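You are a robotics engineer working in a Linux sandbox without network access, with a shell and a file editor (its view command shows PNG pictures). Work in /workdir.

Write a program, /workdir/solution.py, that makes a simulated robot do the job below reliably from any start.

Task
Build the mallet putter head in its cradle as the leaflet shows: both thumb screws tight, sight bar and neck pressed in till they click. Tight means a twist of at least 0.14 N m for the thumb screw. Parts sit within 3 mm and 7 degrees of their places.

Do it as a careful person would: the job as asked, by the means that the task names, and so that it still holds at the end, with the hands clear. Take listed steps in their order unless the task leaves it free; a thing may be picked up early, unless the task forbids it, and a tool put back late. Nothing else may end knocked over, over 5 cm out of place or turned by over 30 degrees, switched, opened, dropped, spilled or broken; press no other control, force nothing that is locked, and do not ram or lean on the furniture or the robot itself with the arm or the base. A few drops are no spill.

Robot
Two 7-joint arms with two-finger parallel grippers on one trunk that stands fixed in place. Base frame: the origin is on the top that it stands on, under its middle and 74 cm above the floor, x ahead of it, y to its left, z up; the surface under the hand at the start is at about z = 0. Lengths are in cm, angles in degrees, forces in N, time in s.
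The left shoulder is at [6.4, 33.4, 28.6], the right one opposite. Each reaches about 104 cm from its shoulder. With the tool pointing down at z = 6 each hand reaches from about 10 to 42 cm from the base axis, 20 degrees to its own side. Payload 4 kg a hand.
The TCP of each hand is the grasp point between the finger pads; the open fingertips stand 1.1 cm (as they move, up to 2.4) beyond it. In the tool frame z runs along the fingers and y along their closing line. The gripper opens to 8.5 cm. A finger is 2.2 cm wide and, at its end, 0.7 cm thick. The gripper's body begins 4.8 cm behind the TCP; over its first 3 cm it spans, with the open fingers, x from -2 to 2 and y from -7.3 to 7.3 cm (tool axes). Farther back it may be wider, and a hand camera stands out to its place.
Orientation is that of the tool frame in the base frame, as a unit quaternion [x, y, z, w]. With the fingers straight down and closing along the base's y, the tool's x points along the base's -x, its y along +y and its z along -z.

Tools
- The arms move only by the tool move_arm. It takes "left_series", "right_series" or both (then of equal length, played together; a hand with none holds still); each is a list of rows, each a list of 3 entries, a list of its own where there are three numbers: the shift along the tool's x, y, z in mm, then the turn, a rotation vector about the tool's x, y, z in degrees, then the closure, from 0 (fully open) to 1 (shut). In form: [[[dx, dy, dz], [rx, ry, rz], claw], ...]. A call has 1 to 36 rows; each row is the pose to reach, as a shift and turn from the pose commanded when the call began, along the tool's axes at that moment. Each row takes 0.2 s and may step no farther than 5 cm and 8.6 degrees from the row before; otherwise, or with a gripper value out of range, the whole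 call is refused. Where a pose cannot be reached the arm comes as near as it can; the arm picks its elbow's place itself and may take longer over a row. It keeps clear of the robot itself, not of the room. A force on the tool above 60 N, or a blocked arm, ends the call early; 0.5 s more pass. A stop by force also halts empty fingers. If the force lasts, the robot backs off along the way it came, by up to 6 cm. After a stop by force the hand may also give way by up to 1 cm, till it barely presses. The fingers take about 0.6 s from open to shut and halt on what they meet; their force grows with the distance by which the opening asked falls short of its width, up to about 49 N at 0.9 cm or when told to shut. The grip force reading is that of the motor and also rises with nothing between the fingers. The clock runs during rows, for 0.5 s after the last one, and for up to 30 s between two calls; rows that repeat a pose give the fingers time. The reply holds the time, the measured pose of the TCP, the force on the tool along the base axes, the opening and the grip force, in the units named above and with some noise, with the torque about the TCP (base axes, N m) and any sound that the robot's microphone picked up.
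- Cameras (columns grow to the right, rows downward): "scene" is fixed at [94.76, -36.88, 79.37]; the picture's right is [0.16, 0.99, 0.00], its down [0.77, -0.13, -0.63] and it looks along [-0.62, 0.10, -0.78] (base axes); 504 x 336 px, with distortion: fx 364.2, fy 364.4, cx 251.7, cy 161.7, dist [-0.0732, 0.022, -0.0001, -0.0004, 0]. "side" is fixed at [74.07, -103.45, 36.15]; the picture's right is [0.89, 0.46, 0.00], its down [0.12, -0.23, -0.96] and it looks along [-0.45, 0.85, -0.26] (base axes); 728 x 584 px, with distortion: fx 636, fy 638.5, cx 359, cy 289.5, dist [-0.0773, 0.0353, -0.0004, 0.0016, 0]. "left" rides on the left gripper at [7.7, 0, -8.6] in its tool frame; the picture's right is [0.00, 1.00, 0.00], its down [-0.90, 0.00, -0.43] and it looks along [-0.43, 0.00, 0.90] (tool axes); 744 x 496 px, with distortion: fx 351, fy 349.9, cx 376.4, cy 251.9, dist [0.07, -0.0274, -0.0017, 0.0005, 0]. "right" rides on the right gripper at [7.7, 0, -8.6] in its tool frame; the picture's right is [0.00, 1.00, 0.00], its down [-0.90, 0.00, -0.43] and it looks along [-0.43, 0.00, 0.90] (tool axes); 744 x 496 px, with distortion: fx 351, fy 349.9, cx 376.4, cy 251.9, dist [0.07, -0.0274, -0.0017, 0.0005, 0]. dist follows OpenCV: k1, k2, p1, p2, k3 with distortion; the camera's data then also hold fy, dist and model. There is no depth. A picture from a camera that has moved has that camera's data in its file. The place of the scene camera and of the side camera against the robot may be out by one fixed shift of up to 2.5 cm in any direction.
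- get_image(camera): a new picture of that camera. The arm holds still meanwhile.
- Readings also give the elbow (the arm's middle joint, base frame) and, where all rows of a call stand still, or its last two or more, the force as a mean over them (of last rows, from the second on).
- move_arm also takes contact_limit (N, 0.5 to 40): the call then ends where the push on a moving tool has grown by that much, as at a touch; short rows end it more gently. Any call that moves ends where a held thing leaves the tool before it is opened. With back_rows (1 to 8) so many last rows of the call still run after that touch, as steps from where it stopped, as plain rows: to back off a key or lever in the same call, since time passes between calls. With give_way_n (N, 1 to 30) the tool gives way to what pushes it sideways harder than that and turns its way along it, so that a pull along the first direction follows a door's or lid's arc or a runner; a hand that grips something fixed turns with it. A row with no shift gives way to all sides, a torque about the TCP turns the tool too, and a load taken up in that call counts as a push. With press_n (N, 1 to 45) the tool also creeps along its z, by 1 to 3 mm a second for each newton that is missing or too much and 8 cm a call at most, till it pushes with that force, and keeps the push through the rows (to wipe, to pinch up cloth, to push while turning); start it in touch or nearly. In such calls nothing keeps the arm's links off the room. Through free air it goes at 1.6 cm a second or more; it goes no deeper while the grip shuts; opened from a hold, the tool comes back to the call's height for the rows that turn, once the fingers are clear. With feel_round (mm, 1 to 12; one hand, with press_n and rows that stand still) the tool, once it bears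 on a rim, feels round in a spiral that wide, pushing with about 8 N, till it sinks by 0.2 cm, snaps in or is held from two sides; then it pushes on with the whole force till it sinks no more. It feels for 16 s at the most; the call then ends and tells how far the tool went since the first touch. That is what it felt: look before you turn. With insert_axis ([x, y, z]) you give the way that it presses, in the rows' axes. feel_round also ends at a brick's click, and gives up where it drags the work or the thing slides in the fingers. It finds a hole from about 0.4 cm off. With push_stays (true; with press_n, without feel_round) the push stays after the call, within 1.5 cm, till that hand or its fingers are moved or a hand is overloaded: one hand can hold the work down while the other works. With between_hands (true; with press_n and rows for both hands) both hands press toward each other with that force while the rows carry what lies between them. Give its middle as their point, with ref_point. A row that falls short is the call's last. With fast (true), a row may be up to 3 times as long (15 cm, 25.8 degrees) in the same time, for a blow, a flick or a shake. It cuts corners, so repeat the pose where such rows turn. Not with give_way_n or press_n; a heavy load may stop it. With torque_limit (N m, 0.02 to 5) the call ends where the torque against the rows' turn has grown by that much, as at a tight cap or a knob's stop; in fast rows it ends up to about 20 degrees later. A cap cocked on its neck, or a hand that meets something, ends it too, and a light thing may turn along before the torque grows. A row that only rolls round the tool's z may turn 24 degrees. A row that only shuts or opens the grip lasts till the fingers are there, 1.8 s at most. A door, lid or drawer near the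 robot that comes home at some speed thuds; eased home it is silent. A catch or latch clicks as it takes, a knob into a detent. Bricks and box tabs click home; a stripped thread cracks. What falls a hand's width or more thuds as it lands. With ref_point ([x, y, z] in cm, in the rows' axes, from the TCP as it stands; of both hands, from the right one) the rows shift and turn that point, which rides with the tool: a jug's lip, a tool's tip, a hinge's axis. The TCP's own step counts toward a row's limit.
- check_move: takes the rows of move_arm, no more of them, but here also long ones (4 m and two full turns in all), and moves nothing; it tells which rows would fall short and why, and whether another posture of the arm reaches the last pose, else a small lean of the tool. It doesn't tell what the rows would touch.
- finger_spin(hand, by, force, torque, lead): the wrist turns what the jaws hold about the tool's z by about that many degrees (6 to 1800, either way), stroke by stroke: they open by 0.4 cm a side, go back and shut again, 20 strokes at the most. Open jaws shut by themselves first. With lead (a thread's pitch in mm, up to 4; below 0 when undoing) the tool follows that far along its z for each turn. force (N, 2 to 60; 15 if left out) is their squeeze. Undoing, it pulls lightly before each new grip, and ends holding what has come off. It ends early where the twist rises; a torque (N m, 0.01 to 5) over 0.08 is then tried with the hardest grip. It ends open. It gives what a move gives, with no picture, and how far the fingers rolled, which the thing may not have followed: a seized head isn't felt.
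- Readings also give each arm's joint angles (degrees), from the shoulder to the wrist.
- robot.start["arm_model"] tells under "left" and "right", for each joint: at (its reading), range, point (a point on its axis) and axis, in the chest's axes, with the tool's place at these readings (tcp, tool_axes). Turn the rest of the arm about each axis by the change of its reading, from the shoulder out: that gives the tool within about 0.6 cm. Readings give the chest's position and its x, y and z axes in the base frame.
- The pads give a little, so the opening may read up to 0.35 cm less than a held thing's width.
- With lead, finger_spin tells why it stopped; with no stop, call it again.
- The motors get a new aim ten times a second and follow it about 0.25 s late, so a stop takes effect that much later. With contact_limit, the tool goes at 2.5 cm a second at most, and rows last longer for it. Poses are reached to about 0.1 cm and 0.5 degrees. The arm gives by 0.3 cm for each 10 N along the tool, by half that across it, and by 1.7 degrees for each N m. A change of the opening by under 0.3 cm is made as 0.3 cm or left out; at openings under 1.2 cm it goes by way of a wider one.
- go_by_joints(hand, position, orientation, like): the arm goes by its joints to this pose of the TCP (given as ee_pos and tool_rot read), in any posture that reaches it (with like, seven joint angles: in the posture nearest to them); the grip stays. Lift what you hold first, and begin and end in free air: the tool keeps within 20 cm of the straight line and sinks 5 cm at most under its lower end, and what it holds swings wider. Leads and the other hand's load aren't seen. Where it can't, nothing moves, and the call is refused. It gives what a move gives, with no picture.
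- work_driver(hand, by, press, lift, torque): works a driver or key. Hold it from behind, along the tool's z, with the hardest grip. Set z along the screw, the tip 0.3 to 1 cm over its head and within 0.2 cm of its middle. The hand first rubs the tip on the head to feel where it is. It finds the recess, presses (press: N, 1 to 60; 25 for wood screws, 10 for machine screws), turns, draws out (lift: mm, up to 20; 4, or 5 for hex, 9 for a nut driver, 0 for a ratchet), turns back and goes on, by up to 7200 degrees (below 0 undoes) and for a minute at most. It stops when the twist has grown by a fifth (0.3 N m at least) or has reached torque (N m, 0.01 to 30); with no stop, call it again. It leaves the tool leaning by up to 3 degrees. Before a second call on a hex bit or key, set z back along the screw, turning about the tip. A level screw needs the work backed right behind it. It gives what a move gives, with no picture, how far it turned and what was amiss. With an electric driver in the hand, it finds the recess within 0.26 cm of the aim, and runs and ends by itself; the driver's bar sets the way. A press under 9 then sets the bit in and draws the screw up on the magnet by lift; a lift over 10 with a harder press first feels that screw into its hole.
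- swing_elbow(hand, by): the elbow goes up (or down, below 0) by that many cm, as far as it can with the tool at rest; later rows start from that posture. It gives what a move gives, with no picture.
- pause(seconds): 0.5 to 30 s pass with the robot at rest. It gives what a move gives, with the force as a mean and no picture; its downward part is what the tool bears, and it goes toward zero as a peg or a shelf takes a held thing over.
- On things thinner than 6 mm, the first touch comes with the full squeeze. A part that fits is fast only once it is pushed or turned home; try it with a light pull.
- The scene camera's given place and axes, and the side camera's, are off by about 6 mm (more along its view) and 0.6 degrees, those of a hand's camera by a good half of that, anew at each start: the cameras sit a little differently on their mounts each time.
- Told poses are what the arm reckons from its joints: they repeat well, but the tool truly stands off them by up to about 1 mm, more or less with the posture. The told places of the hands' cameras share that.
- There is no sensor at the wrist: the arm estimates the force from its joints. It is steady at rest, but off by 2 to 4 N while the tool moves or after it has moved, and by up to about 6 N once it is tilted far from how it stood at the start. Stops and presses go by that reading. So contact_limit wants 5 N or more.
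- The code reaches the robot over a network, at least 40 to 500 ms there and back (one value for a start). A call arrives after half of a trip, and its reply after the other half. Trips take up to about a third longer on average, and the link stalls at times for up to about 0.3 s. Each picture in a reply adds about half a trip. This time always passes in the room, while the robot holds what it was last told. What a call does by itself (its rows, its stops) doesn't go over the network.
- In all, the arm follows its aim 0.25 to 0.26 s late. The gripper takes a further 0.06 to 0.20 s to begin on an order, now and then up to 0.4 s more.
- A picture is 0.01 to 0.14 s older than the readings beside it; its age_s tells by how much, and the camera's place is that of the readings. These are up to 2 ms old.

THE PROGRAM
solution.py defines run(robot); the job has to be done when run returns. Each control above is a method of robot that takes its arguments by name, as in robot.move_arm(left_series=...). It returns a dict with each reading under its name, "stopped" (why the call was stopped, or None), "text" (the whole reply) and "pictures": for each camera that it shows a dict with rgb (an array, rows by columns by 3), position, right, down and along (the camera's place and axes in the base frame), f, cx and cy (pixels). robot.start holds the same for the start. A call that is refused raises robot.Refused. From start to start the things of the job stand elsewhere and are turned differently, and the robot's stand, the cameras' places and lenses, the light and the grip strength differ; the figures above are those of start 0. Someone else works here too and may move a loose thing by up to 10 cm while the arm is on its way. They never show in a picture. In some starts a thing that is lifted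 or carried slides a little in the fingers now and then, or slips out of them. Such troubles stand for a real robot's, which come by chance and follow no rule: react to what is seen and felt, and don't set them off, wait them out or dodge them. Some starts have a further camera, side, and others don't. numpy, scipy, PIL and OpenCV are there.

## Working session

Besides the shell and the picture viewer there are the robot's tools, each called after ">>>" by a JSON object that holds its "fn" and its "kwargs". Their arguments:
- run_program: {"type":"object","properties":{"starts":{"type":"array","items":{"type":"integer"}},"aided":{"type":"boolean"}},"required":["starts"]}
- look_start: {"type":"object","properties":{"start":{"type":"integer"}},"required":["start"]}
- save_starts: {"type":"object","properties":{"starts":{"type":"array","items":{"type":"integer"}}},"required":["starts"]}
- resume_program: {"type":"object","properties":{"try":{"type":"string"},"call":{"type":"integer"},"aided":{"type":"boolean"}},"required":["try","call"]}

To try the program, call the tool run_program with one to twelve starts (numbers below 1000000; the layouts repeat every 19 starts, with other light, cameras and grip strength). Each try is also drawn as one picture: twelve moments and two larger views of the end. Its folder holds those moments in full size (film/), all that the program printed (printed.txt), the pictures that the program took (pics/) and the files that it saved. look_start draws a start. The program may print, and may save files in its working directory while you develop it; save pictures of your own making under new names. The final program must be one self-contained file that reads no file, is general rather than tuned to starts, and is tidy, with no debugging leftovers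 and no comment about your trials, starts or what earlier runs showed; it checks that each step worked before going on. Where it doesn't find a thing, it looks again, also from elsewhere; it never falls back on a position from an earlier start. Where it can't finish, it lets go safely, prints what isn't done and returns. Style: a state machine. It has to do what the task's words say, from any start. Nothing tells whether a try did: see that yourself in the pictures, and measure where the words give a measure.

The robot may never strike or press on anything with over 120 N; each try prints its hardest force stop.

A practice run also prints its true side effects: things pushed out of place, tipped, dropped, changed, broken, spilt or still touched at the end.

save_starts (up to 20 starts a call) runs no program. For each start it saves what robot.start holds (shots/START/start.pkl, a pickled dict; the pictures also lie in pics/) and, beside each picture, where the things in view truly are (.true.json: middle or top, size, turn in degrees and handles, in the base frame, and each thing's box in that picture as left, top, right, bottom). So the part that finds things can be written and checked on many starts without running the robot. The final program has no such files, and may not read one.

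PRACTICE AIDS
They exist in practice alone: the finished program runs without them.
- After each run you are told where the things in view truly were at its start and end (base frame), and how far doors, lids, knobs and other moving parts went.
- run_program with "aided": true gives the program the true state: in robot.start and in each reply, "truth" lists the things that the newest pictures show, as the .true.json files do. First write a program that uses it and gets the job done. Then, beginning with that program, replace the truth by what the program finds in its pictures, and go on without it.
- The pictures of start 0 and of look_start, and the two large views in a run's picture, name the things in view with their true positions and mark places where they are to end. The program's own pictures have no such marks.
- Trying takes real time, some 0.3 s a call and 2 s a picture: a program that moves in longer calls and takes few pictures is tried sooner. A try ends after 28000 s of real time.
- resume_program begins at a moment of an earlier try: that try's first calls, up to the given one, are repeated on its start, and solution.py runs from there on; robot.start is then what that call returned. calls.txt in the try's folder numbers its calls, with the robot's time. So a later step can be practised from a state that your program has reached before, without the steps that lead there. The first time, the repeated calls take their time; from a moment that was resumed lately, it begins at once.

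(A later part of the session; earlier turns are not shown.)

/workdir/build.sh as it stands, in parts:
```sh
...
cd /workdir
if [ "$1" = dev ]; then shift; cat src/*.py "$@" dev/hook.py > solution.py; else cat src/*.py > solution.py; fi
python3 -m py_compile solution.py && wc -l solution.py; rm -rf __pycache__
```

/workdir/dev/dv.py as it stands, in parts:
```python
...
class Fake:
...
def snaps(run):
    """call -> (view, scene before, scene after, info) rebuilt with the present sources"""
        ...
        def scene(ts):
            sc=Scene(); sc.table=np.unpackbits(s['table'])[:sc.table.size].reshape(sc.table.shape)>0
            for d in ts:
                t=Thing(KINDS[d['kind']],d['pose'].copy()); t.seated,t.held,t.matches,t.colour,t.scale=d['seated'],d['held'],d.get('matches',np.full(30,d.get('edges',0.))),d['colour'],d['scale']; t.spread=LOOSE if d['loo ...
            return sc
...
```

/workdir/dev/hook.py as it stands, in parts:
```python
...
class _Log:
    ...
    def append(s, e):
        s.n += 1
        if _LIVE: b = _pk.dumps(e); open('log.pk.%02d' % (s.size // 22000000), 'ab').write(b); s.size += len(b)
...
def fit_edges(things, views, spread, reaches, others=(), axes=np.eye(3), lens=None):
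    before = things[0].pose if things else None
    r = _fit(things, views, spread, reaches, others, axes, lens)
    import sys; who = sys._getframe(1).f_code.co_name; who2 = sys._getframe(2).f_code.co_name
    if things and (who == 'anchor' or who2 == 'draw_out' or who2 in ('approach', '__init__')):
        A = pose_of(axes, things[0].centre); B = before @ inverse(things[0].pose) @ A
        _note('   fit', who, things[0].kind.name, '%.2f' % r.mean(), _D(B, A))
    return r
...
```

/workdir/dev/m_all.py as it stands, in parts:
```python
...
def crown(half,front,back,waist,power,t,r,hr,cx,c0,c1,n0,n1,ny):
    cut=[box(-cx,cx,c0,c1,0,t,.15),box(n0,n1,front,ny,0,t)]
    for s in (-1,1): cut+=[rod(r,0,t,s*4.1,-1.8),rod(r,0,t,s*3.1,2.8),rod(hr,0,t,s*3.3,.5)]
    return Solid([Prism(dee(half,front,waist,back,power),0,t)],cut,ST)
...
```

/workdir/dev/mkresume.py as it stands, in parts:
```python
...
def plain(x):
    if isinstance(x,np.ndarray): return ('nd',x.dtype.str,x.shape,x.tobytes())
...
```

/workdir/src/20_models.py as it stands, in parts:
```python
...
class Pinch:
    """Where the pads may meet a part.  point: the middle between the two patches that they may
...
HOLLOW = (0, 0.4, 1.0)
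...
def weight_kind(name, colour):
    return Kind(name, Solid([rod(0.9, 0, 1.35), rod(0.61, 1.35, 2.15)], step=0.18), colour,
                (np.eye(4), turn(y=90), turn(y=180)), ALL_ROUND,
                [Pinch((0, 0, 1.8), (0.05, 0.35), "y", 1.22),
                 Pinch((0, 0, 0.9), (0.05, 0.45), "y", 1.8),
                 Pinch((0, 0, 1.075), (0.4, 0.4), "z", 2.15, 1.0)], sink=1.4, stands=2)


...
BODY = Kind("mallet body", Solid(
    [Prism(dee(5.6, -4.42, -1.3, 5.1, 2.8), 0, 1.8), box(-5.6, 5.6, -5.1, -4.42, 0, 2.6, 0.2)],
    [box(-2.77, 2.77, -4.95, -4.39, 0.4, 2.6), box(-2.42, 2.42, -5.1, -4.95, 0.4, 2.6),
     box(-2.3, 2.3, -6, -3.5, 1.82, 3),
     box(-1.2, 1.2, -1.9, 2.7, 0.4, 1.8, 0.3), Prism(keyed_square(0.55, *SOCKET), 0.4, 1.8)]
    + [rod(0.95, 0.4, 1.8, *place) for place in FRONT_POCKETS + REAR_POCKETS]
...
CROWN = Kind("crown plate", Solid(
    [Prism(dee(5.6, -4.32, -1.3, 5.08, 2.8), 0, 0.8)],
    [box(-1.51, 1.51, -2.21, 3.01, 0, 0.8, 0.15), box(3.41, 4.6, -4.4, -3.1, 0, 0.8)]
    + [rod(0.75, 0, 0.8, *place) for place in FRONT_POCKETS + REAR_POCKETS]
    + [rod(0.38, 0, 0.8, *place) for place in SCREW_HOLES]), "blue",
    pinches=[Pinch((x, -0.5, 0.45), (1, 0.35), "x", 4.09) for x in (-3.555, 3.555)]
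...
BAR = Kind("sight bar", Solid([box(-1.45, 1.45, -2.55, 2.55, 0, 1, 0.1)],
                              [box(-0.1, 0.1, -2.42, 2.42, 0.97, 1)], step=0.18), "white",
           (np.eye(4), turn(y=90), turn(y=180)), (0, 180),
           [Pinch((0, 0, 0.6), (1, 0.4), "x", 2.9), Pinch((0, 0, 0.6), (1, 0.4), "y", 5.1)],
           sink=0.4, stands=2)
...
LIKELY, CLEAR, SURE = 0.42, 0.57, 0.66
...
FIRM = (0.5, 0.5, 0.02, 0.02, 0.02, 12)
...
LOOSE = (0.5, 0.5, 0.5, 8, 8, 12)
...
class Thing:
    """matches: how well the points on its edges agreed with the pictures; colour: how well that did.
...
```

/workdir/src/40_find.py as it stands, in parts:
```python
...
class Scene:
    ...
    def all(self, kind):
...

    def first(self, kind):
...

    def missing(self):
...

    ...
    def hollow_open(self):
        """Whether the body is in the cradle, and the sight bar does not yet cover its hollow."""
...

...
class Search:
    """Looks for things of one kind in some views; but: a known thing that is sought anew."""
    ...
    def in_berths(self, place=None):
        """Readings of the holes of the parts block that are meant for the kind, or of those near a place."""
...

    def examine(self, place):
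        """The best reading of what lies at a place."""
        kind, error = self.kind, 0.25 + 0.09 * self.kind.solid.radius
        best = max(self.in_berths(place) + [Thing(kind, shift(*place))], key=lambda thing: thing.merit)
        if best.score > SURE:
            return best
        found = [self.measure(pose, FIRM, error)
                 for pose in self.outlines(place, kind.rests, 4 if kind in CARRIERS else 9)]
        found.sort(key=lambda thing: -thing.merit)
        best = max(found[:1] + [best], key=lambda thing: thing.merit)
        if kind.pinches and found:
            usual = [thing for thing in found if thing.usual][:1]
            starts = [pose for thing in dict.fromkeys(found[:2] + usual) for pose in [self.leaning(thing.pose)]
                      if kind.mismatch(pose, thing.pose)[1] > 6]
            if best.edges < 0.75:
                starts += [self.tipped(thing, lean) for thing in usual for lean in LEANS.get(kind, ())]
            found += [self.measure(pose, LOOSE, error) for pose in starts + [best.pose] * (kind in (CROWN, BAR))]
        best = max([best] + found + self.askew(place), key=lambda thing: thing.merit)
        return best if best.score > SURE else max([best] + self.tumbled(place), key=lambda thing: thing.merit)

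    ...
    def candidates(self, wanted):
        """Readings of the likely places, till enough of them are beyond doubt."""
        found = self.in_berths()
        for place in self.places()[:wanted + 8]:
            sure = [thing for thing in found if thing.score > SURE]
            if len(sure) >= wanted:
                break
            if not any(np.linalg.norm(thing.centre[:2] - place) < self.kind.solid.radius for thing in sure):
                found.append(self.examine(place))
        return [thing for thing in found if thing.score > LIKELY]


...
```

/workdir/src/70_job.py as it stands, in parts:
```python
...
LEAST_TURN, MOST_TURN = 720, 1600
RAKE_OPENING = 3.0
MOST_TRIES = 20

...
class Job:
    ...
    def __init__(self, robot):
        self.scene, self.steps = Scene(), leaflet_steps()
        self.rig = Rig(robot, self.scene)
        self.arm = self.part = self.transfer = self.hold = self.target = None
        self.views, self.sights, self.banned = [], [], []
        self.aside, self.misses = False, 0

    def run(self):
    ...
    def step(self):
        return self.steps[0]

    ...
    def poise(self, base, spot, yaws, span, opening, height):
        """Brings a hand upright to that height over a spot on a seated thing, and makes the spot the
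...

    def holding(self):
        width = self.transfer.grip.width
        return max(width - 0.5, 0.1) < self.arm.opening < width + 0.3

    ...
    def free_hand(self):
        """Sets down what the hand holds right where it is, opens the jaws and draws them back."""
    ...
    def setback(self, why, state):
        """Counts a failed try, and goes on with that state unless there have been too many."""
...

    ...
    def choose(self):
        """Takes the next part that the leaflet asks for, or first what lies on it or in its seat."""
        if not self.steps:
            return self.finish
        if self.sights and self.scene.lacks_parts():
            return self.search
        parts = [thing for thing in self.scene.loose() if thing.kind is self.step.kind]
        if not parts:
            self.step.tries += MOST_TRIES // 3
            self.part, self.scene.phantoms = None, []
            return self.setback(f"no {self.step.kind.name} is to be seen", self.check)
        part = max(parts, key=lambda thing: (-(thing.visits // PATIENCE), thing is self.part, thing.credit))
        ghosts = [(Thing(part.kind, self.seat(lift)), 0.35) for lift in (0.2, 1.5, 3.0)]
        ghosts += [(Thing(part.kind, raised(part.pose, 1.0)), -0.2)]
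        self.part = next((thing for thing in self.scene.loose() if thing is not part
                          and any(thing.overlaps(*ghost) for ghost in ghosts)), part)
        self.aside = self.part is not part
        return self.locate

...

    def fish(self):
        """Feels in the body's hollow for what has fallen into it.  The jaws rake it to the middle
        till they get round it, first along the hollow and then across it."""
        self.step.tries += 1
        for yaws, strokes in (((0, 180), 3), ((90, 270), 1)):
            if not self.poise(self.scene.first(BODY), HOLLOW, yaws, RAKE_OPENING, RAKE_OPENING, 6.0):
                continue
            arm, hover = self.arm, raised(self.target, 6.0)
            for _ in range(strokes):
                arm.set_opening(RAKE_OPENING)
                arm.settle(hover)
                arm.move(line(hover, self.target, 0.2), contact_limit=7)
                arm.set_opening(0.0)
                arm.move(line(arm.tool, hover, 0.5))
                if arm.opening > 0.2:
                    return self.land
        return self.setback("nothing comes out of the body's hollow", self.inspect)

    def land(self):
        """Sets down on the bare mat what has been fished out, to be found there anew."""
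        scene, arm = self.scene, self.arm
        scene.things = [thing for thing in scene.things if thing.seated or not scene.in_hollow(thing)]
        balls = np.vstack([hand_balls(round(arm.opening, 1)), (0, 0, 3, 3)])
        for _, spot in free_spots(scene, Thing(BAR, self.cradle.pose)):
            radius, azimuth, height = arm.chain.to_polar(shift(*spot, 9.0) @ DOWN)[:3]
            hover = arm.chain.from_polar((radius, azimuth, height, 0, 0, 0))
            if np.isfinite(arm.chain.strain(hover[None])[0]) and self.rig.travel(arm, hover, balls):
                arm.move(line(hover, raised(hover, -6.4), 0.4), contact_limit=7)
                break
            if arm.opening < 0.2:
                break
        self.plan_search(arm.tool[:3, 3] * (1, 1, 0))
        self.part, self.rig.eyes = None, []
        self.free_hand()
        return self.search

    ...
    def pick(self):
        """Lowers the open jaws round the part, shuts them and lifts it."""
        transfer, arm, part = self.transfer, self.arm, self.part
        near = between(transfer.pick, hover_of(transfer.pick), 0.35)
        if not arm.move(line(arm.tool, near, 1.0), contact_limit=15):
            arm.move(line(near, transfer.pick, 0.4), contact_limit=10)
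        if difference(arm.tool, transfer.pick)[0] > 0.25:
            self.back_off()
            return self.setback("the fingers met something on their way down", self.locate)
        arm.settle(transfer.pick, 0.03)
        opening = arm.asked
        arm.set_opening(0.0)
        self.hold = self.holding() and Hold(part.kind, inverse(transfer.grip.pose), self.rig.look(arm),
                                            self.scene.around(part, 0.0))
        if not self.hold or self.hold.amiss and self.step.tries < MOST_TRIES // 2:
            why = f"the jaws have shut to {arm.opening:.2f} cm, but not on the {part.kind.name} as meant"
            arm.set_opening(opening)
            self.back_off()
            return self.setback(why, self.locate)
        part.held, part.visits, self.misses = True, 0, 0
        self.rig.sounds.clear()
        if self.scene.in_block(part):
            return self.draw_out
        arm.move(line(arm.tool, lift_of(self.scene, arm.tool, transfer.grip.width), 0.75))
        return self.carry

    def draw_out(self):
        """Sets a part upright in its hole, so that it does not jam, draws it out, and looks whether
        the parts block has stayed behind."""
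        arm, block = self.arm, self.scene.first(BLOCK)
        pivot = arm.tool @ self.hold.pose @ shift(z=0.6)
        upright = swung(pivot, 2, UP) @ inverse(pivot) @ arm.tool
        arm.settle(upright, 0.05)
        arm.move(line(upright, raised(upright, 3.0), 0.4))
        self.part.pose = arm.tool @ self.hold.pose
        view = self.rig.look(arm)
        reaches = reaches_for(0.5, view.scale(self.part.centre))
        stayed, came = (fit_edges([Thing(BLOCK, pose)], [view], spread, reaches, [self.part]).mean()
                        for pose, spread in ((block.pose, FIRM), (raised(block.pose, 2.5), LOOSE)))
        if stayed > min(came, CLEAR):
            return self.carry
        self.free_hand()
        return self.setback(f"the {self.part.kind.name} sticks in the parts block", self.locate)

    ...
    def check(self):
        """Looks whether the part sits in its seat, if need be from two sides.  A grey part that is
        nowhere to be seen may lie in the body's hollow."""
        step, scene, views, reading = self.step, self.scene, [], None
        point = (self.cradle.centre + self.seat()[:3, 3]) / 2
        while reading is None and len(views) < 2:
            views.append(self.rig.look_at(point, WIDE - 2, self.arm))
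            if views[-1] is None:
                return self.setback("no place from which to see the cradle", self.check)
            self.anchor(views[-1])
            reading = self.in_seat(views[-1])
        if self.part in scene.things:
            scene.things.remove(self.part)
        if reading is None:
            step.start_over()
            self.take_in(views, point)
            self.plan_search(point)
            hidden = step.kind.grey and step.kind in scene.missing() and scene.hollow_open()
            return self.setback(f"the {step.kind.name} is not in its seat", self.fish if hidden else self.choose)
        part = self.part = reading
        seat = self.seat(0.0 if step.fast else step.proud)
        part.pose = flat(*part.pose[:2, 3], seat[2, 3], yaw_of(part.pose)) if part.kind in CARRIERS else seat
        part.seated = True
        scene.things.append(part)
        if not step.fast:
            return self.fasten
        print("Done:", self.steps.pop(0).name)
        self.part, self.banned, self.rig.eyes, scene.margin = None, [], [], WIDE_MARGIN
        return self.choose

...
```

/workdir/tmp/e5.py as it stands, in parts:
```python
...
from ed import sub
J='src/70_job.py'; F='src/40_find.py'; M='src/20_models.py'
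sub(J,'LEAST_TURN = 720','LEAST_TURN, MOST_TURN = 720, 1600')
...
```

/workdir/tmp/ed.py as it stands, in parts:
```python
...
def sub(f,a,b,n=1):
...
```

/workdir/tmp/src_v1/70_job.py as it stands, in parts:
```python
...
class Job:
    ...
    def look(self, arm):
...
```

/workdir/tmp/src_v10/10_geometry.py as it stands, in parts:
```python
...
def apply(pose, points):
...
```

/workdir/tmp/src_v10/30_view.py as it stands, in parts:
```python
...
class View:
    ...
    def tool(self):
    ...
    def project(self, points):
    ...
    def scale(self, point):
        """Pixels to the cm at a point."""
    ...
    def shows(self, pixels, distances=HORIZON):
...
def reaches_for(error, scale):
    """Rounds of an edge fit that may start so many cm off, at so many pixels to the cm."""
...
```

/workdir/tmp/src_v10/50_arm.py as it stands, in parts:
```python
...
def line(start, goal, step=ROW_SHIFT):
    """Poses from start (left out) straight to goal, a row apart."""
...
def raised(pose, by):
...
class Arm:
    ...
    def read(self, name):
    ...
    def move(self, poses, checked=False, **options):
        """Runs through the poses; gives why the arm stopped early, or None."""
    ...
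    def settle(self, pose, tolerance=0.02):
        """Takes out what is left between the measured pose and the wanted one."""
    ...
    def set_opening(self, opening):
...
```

View /workdir/tmp/x.png

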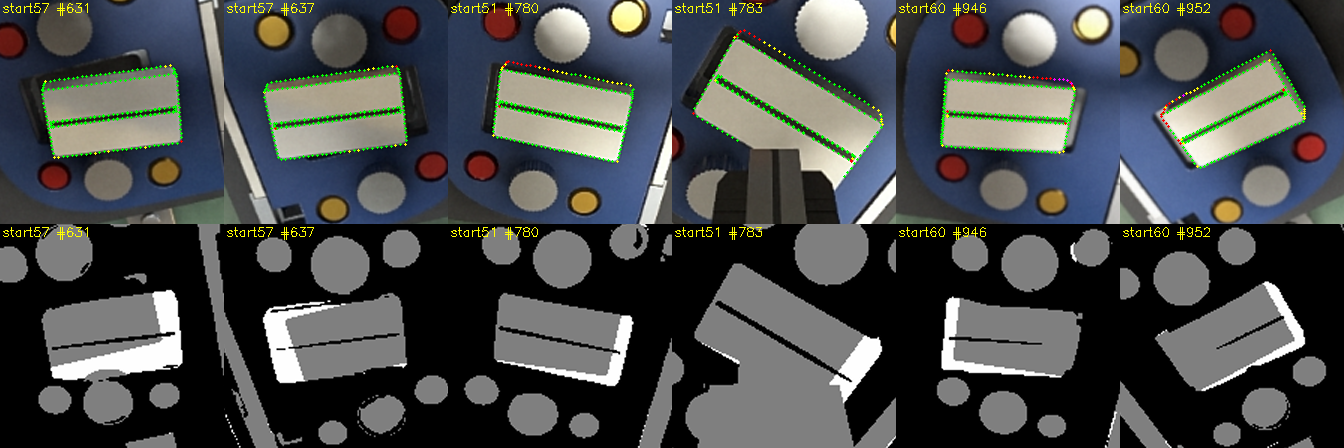

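```bash
cd /workdir && export OMP_NUM_THREADS=1 OPENBLAS_NUM_THREADS=1
cat > tmp/e.py <<'EOF'
import sys; sys.path.insert(0,'/workdir/tmp')
from ed import sub
sub('src/20_models.py','''                 Pinch((0, 0, 0.9), (0.05, 0.45), "y", 1.8),
''','''                 Pinch((0, 0, 0.9), (0.05, 0.45), "y", 1.8),
                 Pinch((0, 0, 0.25), (0.05, 0.25), "y", 1.8, 2.5),
''')
sub('src/40_find.py','''    def examine(self, place):''','''    def over_window(self):
        """The reading of a sight bar that lies over the window of the seated crown plate, if one does.
        Its colour does not stand out there, so its edges have to be plain."""
        crowns = [crown for crown in self.scene.all(CROWN) if crown.seated and self.kind is BAR]
        readings = [self.examine(apply(crown.pose, HOLLOW)[:2]) for crown in crowns]
        return [thing for thing in readings if thing.edges > 0.8 and thing.scale > 10]

    def examine(self, place):''')
sub('src/40_find.py','''        found = self.in_berths()
''','''        found = self.in_berths() + self.over_window()
''')
J='src/70_job.py'
sub(J,'RAKE_OPENING = 3.0\n','RAKE_SPAN = 3.0\n')
s=open(J).read()
a=s.index('    def fish(self):'); b=s.index('    def land(self):')
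s=s[:a]+'''    def fish(self):
        """Feels in the body's hollow for what has fallen into it, along the hollow and across it."""
        self.step.tries += 1
        self.fished = True
        for yaws, spans in (((0, 180), (RAKE_SPAN, 2.3)), ((90, 270), (RAKE_SPAN,)), ((0, 180), (RAKE_SPAN, 2.4))):
            if self.poise(self.scene.first(BODY), HOLLOW, yaws, RAKE_SPAN, RAKE_SPAN, 6.0):
                if any(self.rake(spans) for _ in spans):
                    return self.land
        return self.setback("nothing comes out of the body's hollow", self.check)

'''+s[b:]
a=s.index('        view = self.rig.look(arm)\n        reaches = reaches_for(0.5'); b=s.index('            return self.carry\n        self.free_hand()')
s=s[:a]+'        if not self.came_along([block], 2.5, FIRM):\n'+s[b:]
open(J,'w').write(s)
sub(J,'''    def holding(self):''','''    def came_along(self, things, height, spread):
        """Whether things that should have stayed, within that spread, have come up with the hand."""
        view, held = self.rig.look(self.arm), [thing for thing in self.scene.things if thing.held]
        reaches = reaches_for(spread[0], view.scale(view.tool[:3, 3]))
        stayed, came = (fit_edges([Thing(thing.kind, raised(thing.pose, lift)) for thing in things], [view],
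                                  freedom, reaches, held).mean() for lift, freedom in ((0, spread), (height, LOOSE)))
        return stayed < min(came, CLEAR)

    def rake(self, spans):
        """Goes down towards the target as far as the jaws can at each of these spans, shuts them and
        comes up again.  That draws to the middle what they land on.  Tells whether they hold something."""
        arm, hover = self.arm, raised(self.target, 6.0)
        arm.asked = spans[0]
        arm.move([hover])
        arm.settle(hover)
        for span in spans:
            arm.set_opening(span)
            arm.move(line(arm.tool, self.target, 0.2), contact_limit=7)
        arm.set_opening(0.0)
        arm.move(line(arm.tool, raised(arm.tool, 0.8), 0.2))
        work = [thing for thing in self.scene.things if thing.seated and thing is not self.cradle]
        if arm.opening > 0.2 and self.came_along(work, 0.7, (0.15, 0.15, 0.02, 0.1, 0.1, 1)):
            arm.move(line(arm.tool, self.target, 0.2), contact_limit=7)
            arm.set_opening(spans[0])
        arm.move(line(arm.tool, hover, 0.5))
        return arm.asked == 0 and arm.opening > 0.2

    def holding(self):''')
sub(J,'self.aside, self.misses = False, 0\n','self.aside, self.fished, self.misses = False, False, 0\n')
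sub(J,'self.part, self.scene.phantoms = None, []','self.part, self.scene.phantoms, self.fished = None, [], False')
sub(J,'part.held, part.visits, self.misses = True, 0, 0','part.held, part.visits, self.misses, self.fished = True, 0, 0, False')
sub(J,'''            hidden = step.kind.grey and step.kind in scene.missing() and scene.hollow_open()
''','''            hidden = step.kind.grey and step.kind in scene.missing() and scene.hollow_open() and not self.fished
''')
sub('dev/hook.py',"who2 == 'draw_out'","who2 == 'came_along'")
EOF
python3 tmp/e.py; cat > tmp/t4.py <<'EOF'
import sys; sys.path.insert(0,'/workdir/dev')
from dv import *
for run in sys.argv[1:]:
  S,get=snaps(run); out=[]; n=0
  for c,s in S.items():
    if s['state'] not in('check','search','inspect','locate') or not any(t['kind']=='crown plate' and t['seated'] for t in s['after']) or any(t['kind']=='sight bar' and t['seated'] for t in s['after']): continue
    v,_,sc=get(c); sc.things=[t for t in sc.things if t.kind is not BAR]; w=apply(sc.first(CROWN).pose,HOLLOW)
    if not v.shows(v.project(w)) or v.scale(w)<10: continue
    near=any(u['name']=='sight bar' and np.linalg.norm(w-u['centre'])<3 for u in v.truth)
    b=Search(sc,BAR,[v]).examine(w[:2]); out.append('%s%.2f/%.2f'%('*' if near else '',b.edges,b.colour))
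  print(run,' '.join(out))
EOF
(python3 tmp/t4.py 035_start57 035_start59 034_start58 & python3 tmp/t4.py 035_start51 035_start60 034_start53; wait)
```

```text
035_start51 0.39/0.20 0.00/0.00 0.60/0.20 0.00/0.00 0.36/0.22 0.38/0.24 0.00/0.00 0.00/0.00 0.00/0.00 0.00/0.00 0.00/0.00 0.00/0.00 0.35/0.25 0.00/0.00 0.00/0.00 0.00/0.00 *0.95/0.56 *0.72/0.50 *0.96/0.58 0.42/0.23 0.00/0.00
035_start60 0.00/0.00 0.42/0.18 0.27/0.22 0.00/0.00 0.00/0.00 0.59/0.27 0.00/0.00 0.00/0.00 0.00/0.00 0.42/0.23 0.42/0.30 0.00/0.00 0.00/0.00 0.00/0.00 0.31/0.40 0.00/0.00 0.00/0.00 0.00/0.00 0.42/0.29 *0.94/0.59 *0.63/0.47 0.45/0.27
034_start53 0.00/0.00 0.72/0.15 0.31/0.11 0.46/0.19 0.00/0.00 0.00/0.00 0.00/0.00 0.35/0.35 0.00/0.00 0.00/0.00 0.00/0.00 0.00/0.00 0.00/0.00 *0.94/0.63 *0.38/0.39 *0.91/0.66 *0.92/0.64 *0.37/0.16 *0.60/0.56 *0.86/0.65 *0.95/0.63 *0.96/0.67 *0.76/0.60
035_start57 0.00/0.00 0.00/0.00 0.00/0.00 0.00/0.00 0.00/0.00 0.00/0.00 0.00/0.00 0.00/0.00 0.00/0.00 0.00/0.00 0.00/0.00 0.00/0.00 0.49/0.20 *0.96/0.72 *0.96/0.62 *0.97/0.41 *0.97/0.42 *0.90/0.35 *0.95/0.39 *0.94/0.35 *0.96/0.39 *0.97/0.43 *0.46/0.62 *0.96/0.45 *0.97/0.41 *0.94/0.41 *0.97/0.41 *0.97/0.46 *0.95/0.41 *0.91/0.40 *0.88/0.44 *0.89/0.36 *0.91/0.38 *0.97/0.41 *0.98/0.41 *0.94/0.38 *0.96/0.34 *0.86/0.35 *0.82/0.42 *0.96/0.35
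035_start59 0.00/0.00 0.34/0.28 0.00/0.00 0.00/0.00 0.00/0.00 0.00/0.00 0.00/0.00 0.00/0.00 0.00/0.00 0.59/0.22 0.00/0.00 0.00/0.00 0.00/0.00 0.00/0.00 0.00/0.00 0.00/0.00 0.43/0.40 0.00/0.00 0.00/0.00 0.00/0.00 0.00/0.00 0.00/0.00 0.00/0.00 0.00/0.00 0.00/0.00 0.00/0.00 0.00/0.00 0.00/0.00 0.00/0.00 0.00/0.00
034_start58 0.43/0.24 0.00/0.00 0.42/0.20 0.19/0.17 0.46/0.24 0.31/0.16 *0.49/0.35 *0.64/0.40 *0.36/0.46 *0.41/0.26 *0.66/0.34 *0.46/0.51 *0.45/0.34 *0.46/0.38 *0.71/0.47 *0.31/0.40 *0.37/0.33 *0.30/0.34
```

```bash
cd /workdir; ls; cat build.sh; wc src/*; ls runs | tail -20
```

```text
build.sh
dev
pics
runs
shots
solution.py
src
start0
tmp
#!/bin/bash
# ./build.sh            final program; ./build.sh dev [extra files]  with logging hook
cd /workdir
if [ "$1" = dev ]; then shift; cat src/*.py "$@" dev/hook.py > solution.py; else cat src/*.py > solution.py; fi
python3 -m py_compile solution.py && wc -l solution.py; rm -rf __pycache__
    19    130    731 src/00_head.py
   220   1131   9217 src/10_geometry.py
    71    560   3548 src/15_hand.py
   231   1441  11295 src/20_models.py
   304   1907  15894 src/30_view.py
   533   3598  30618 src/40_find.py
   217   1144  10129 src/50_arm.py
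    63    429   3495 src/55_scene.py
   335   2114  18212 src/60_plan.py
   101    483   4566 src/65_rig.py
   634   3356  31800 src/70_job.py
  2728  16293 139505 total
033_start123
033_start124
033_start125
033_start126
034_start51
034_start52
034_start53
034_start54
034_start55
034_start56
034_start57
034_start58
035_start51
035_start52
035_start54
035_start55
035_start57
035_start58
035_start59
035_start60
```

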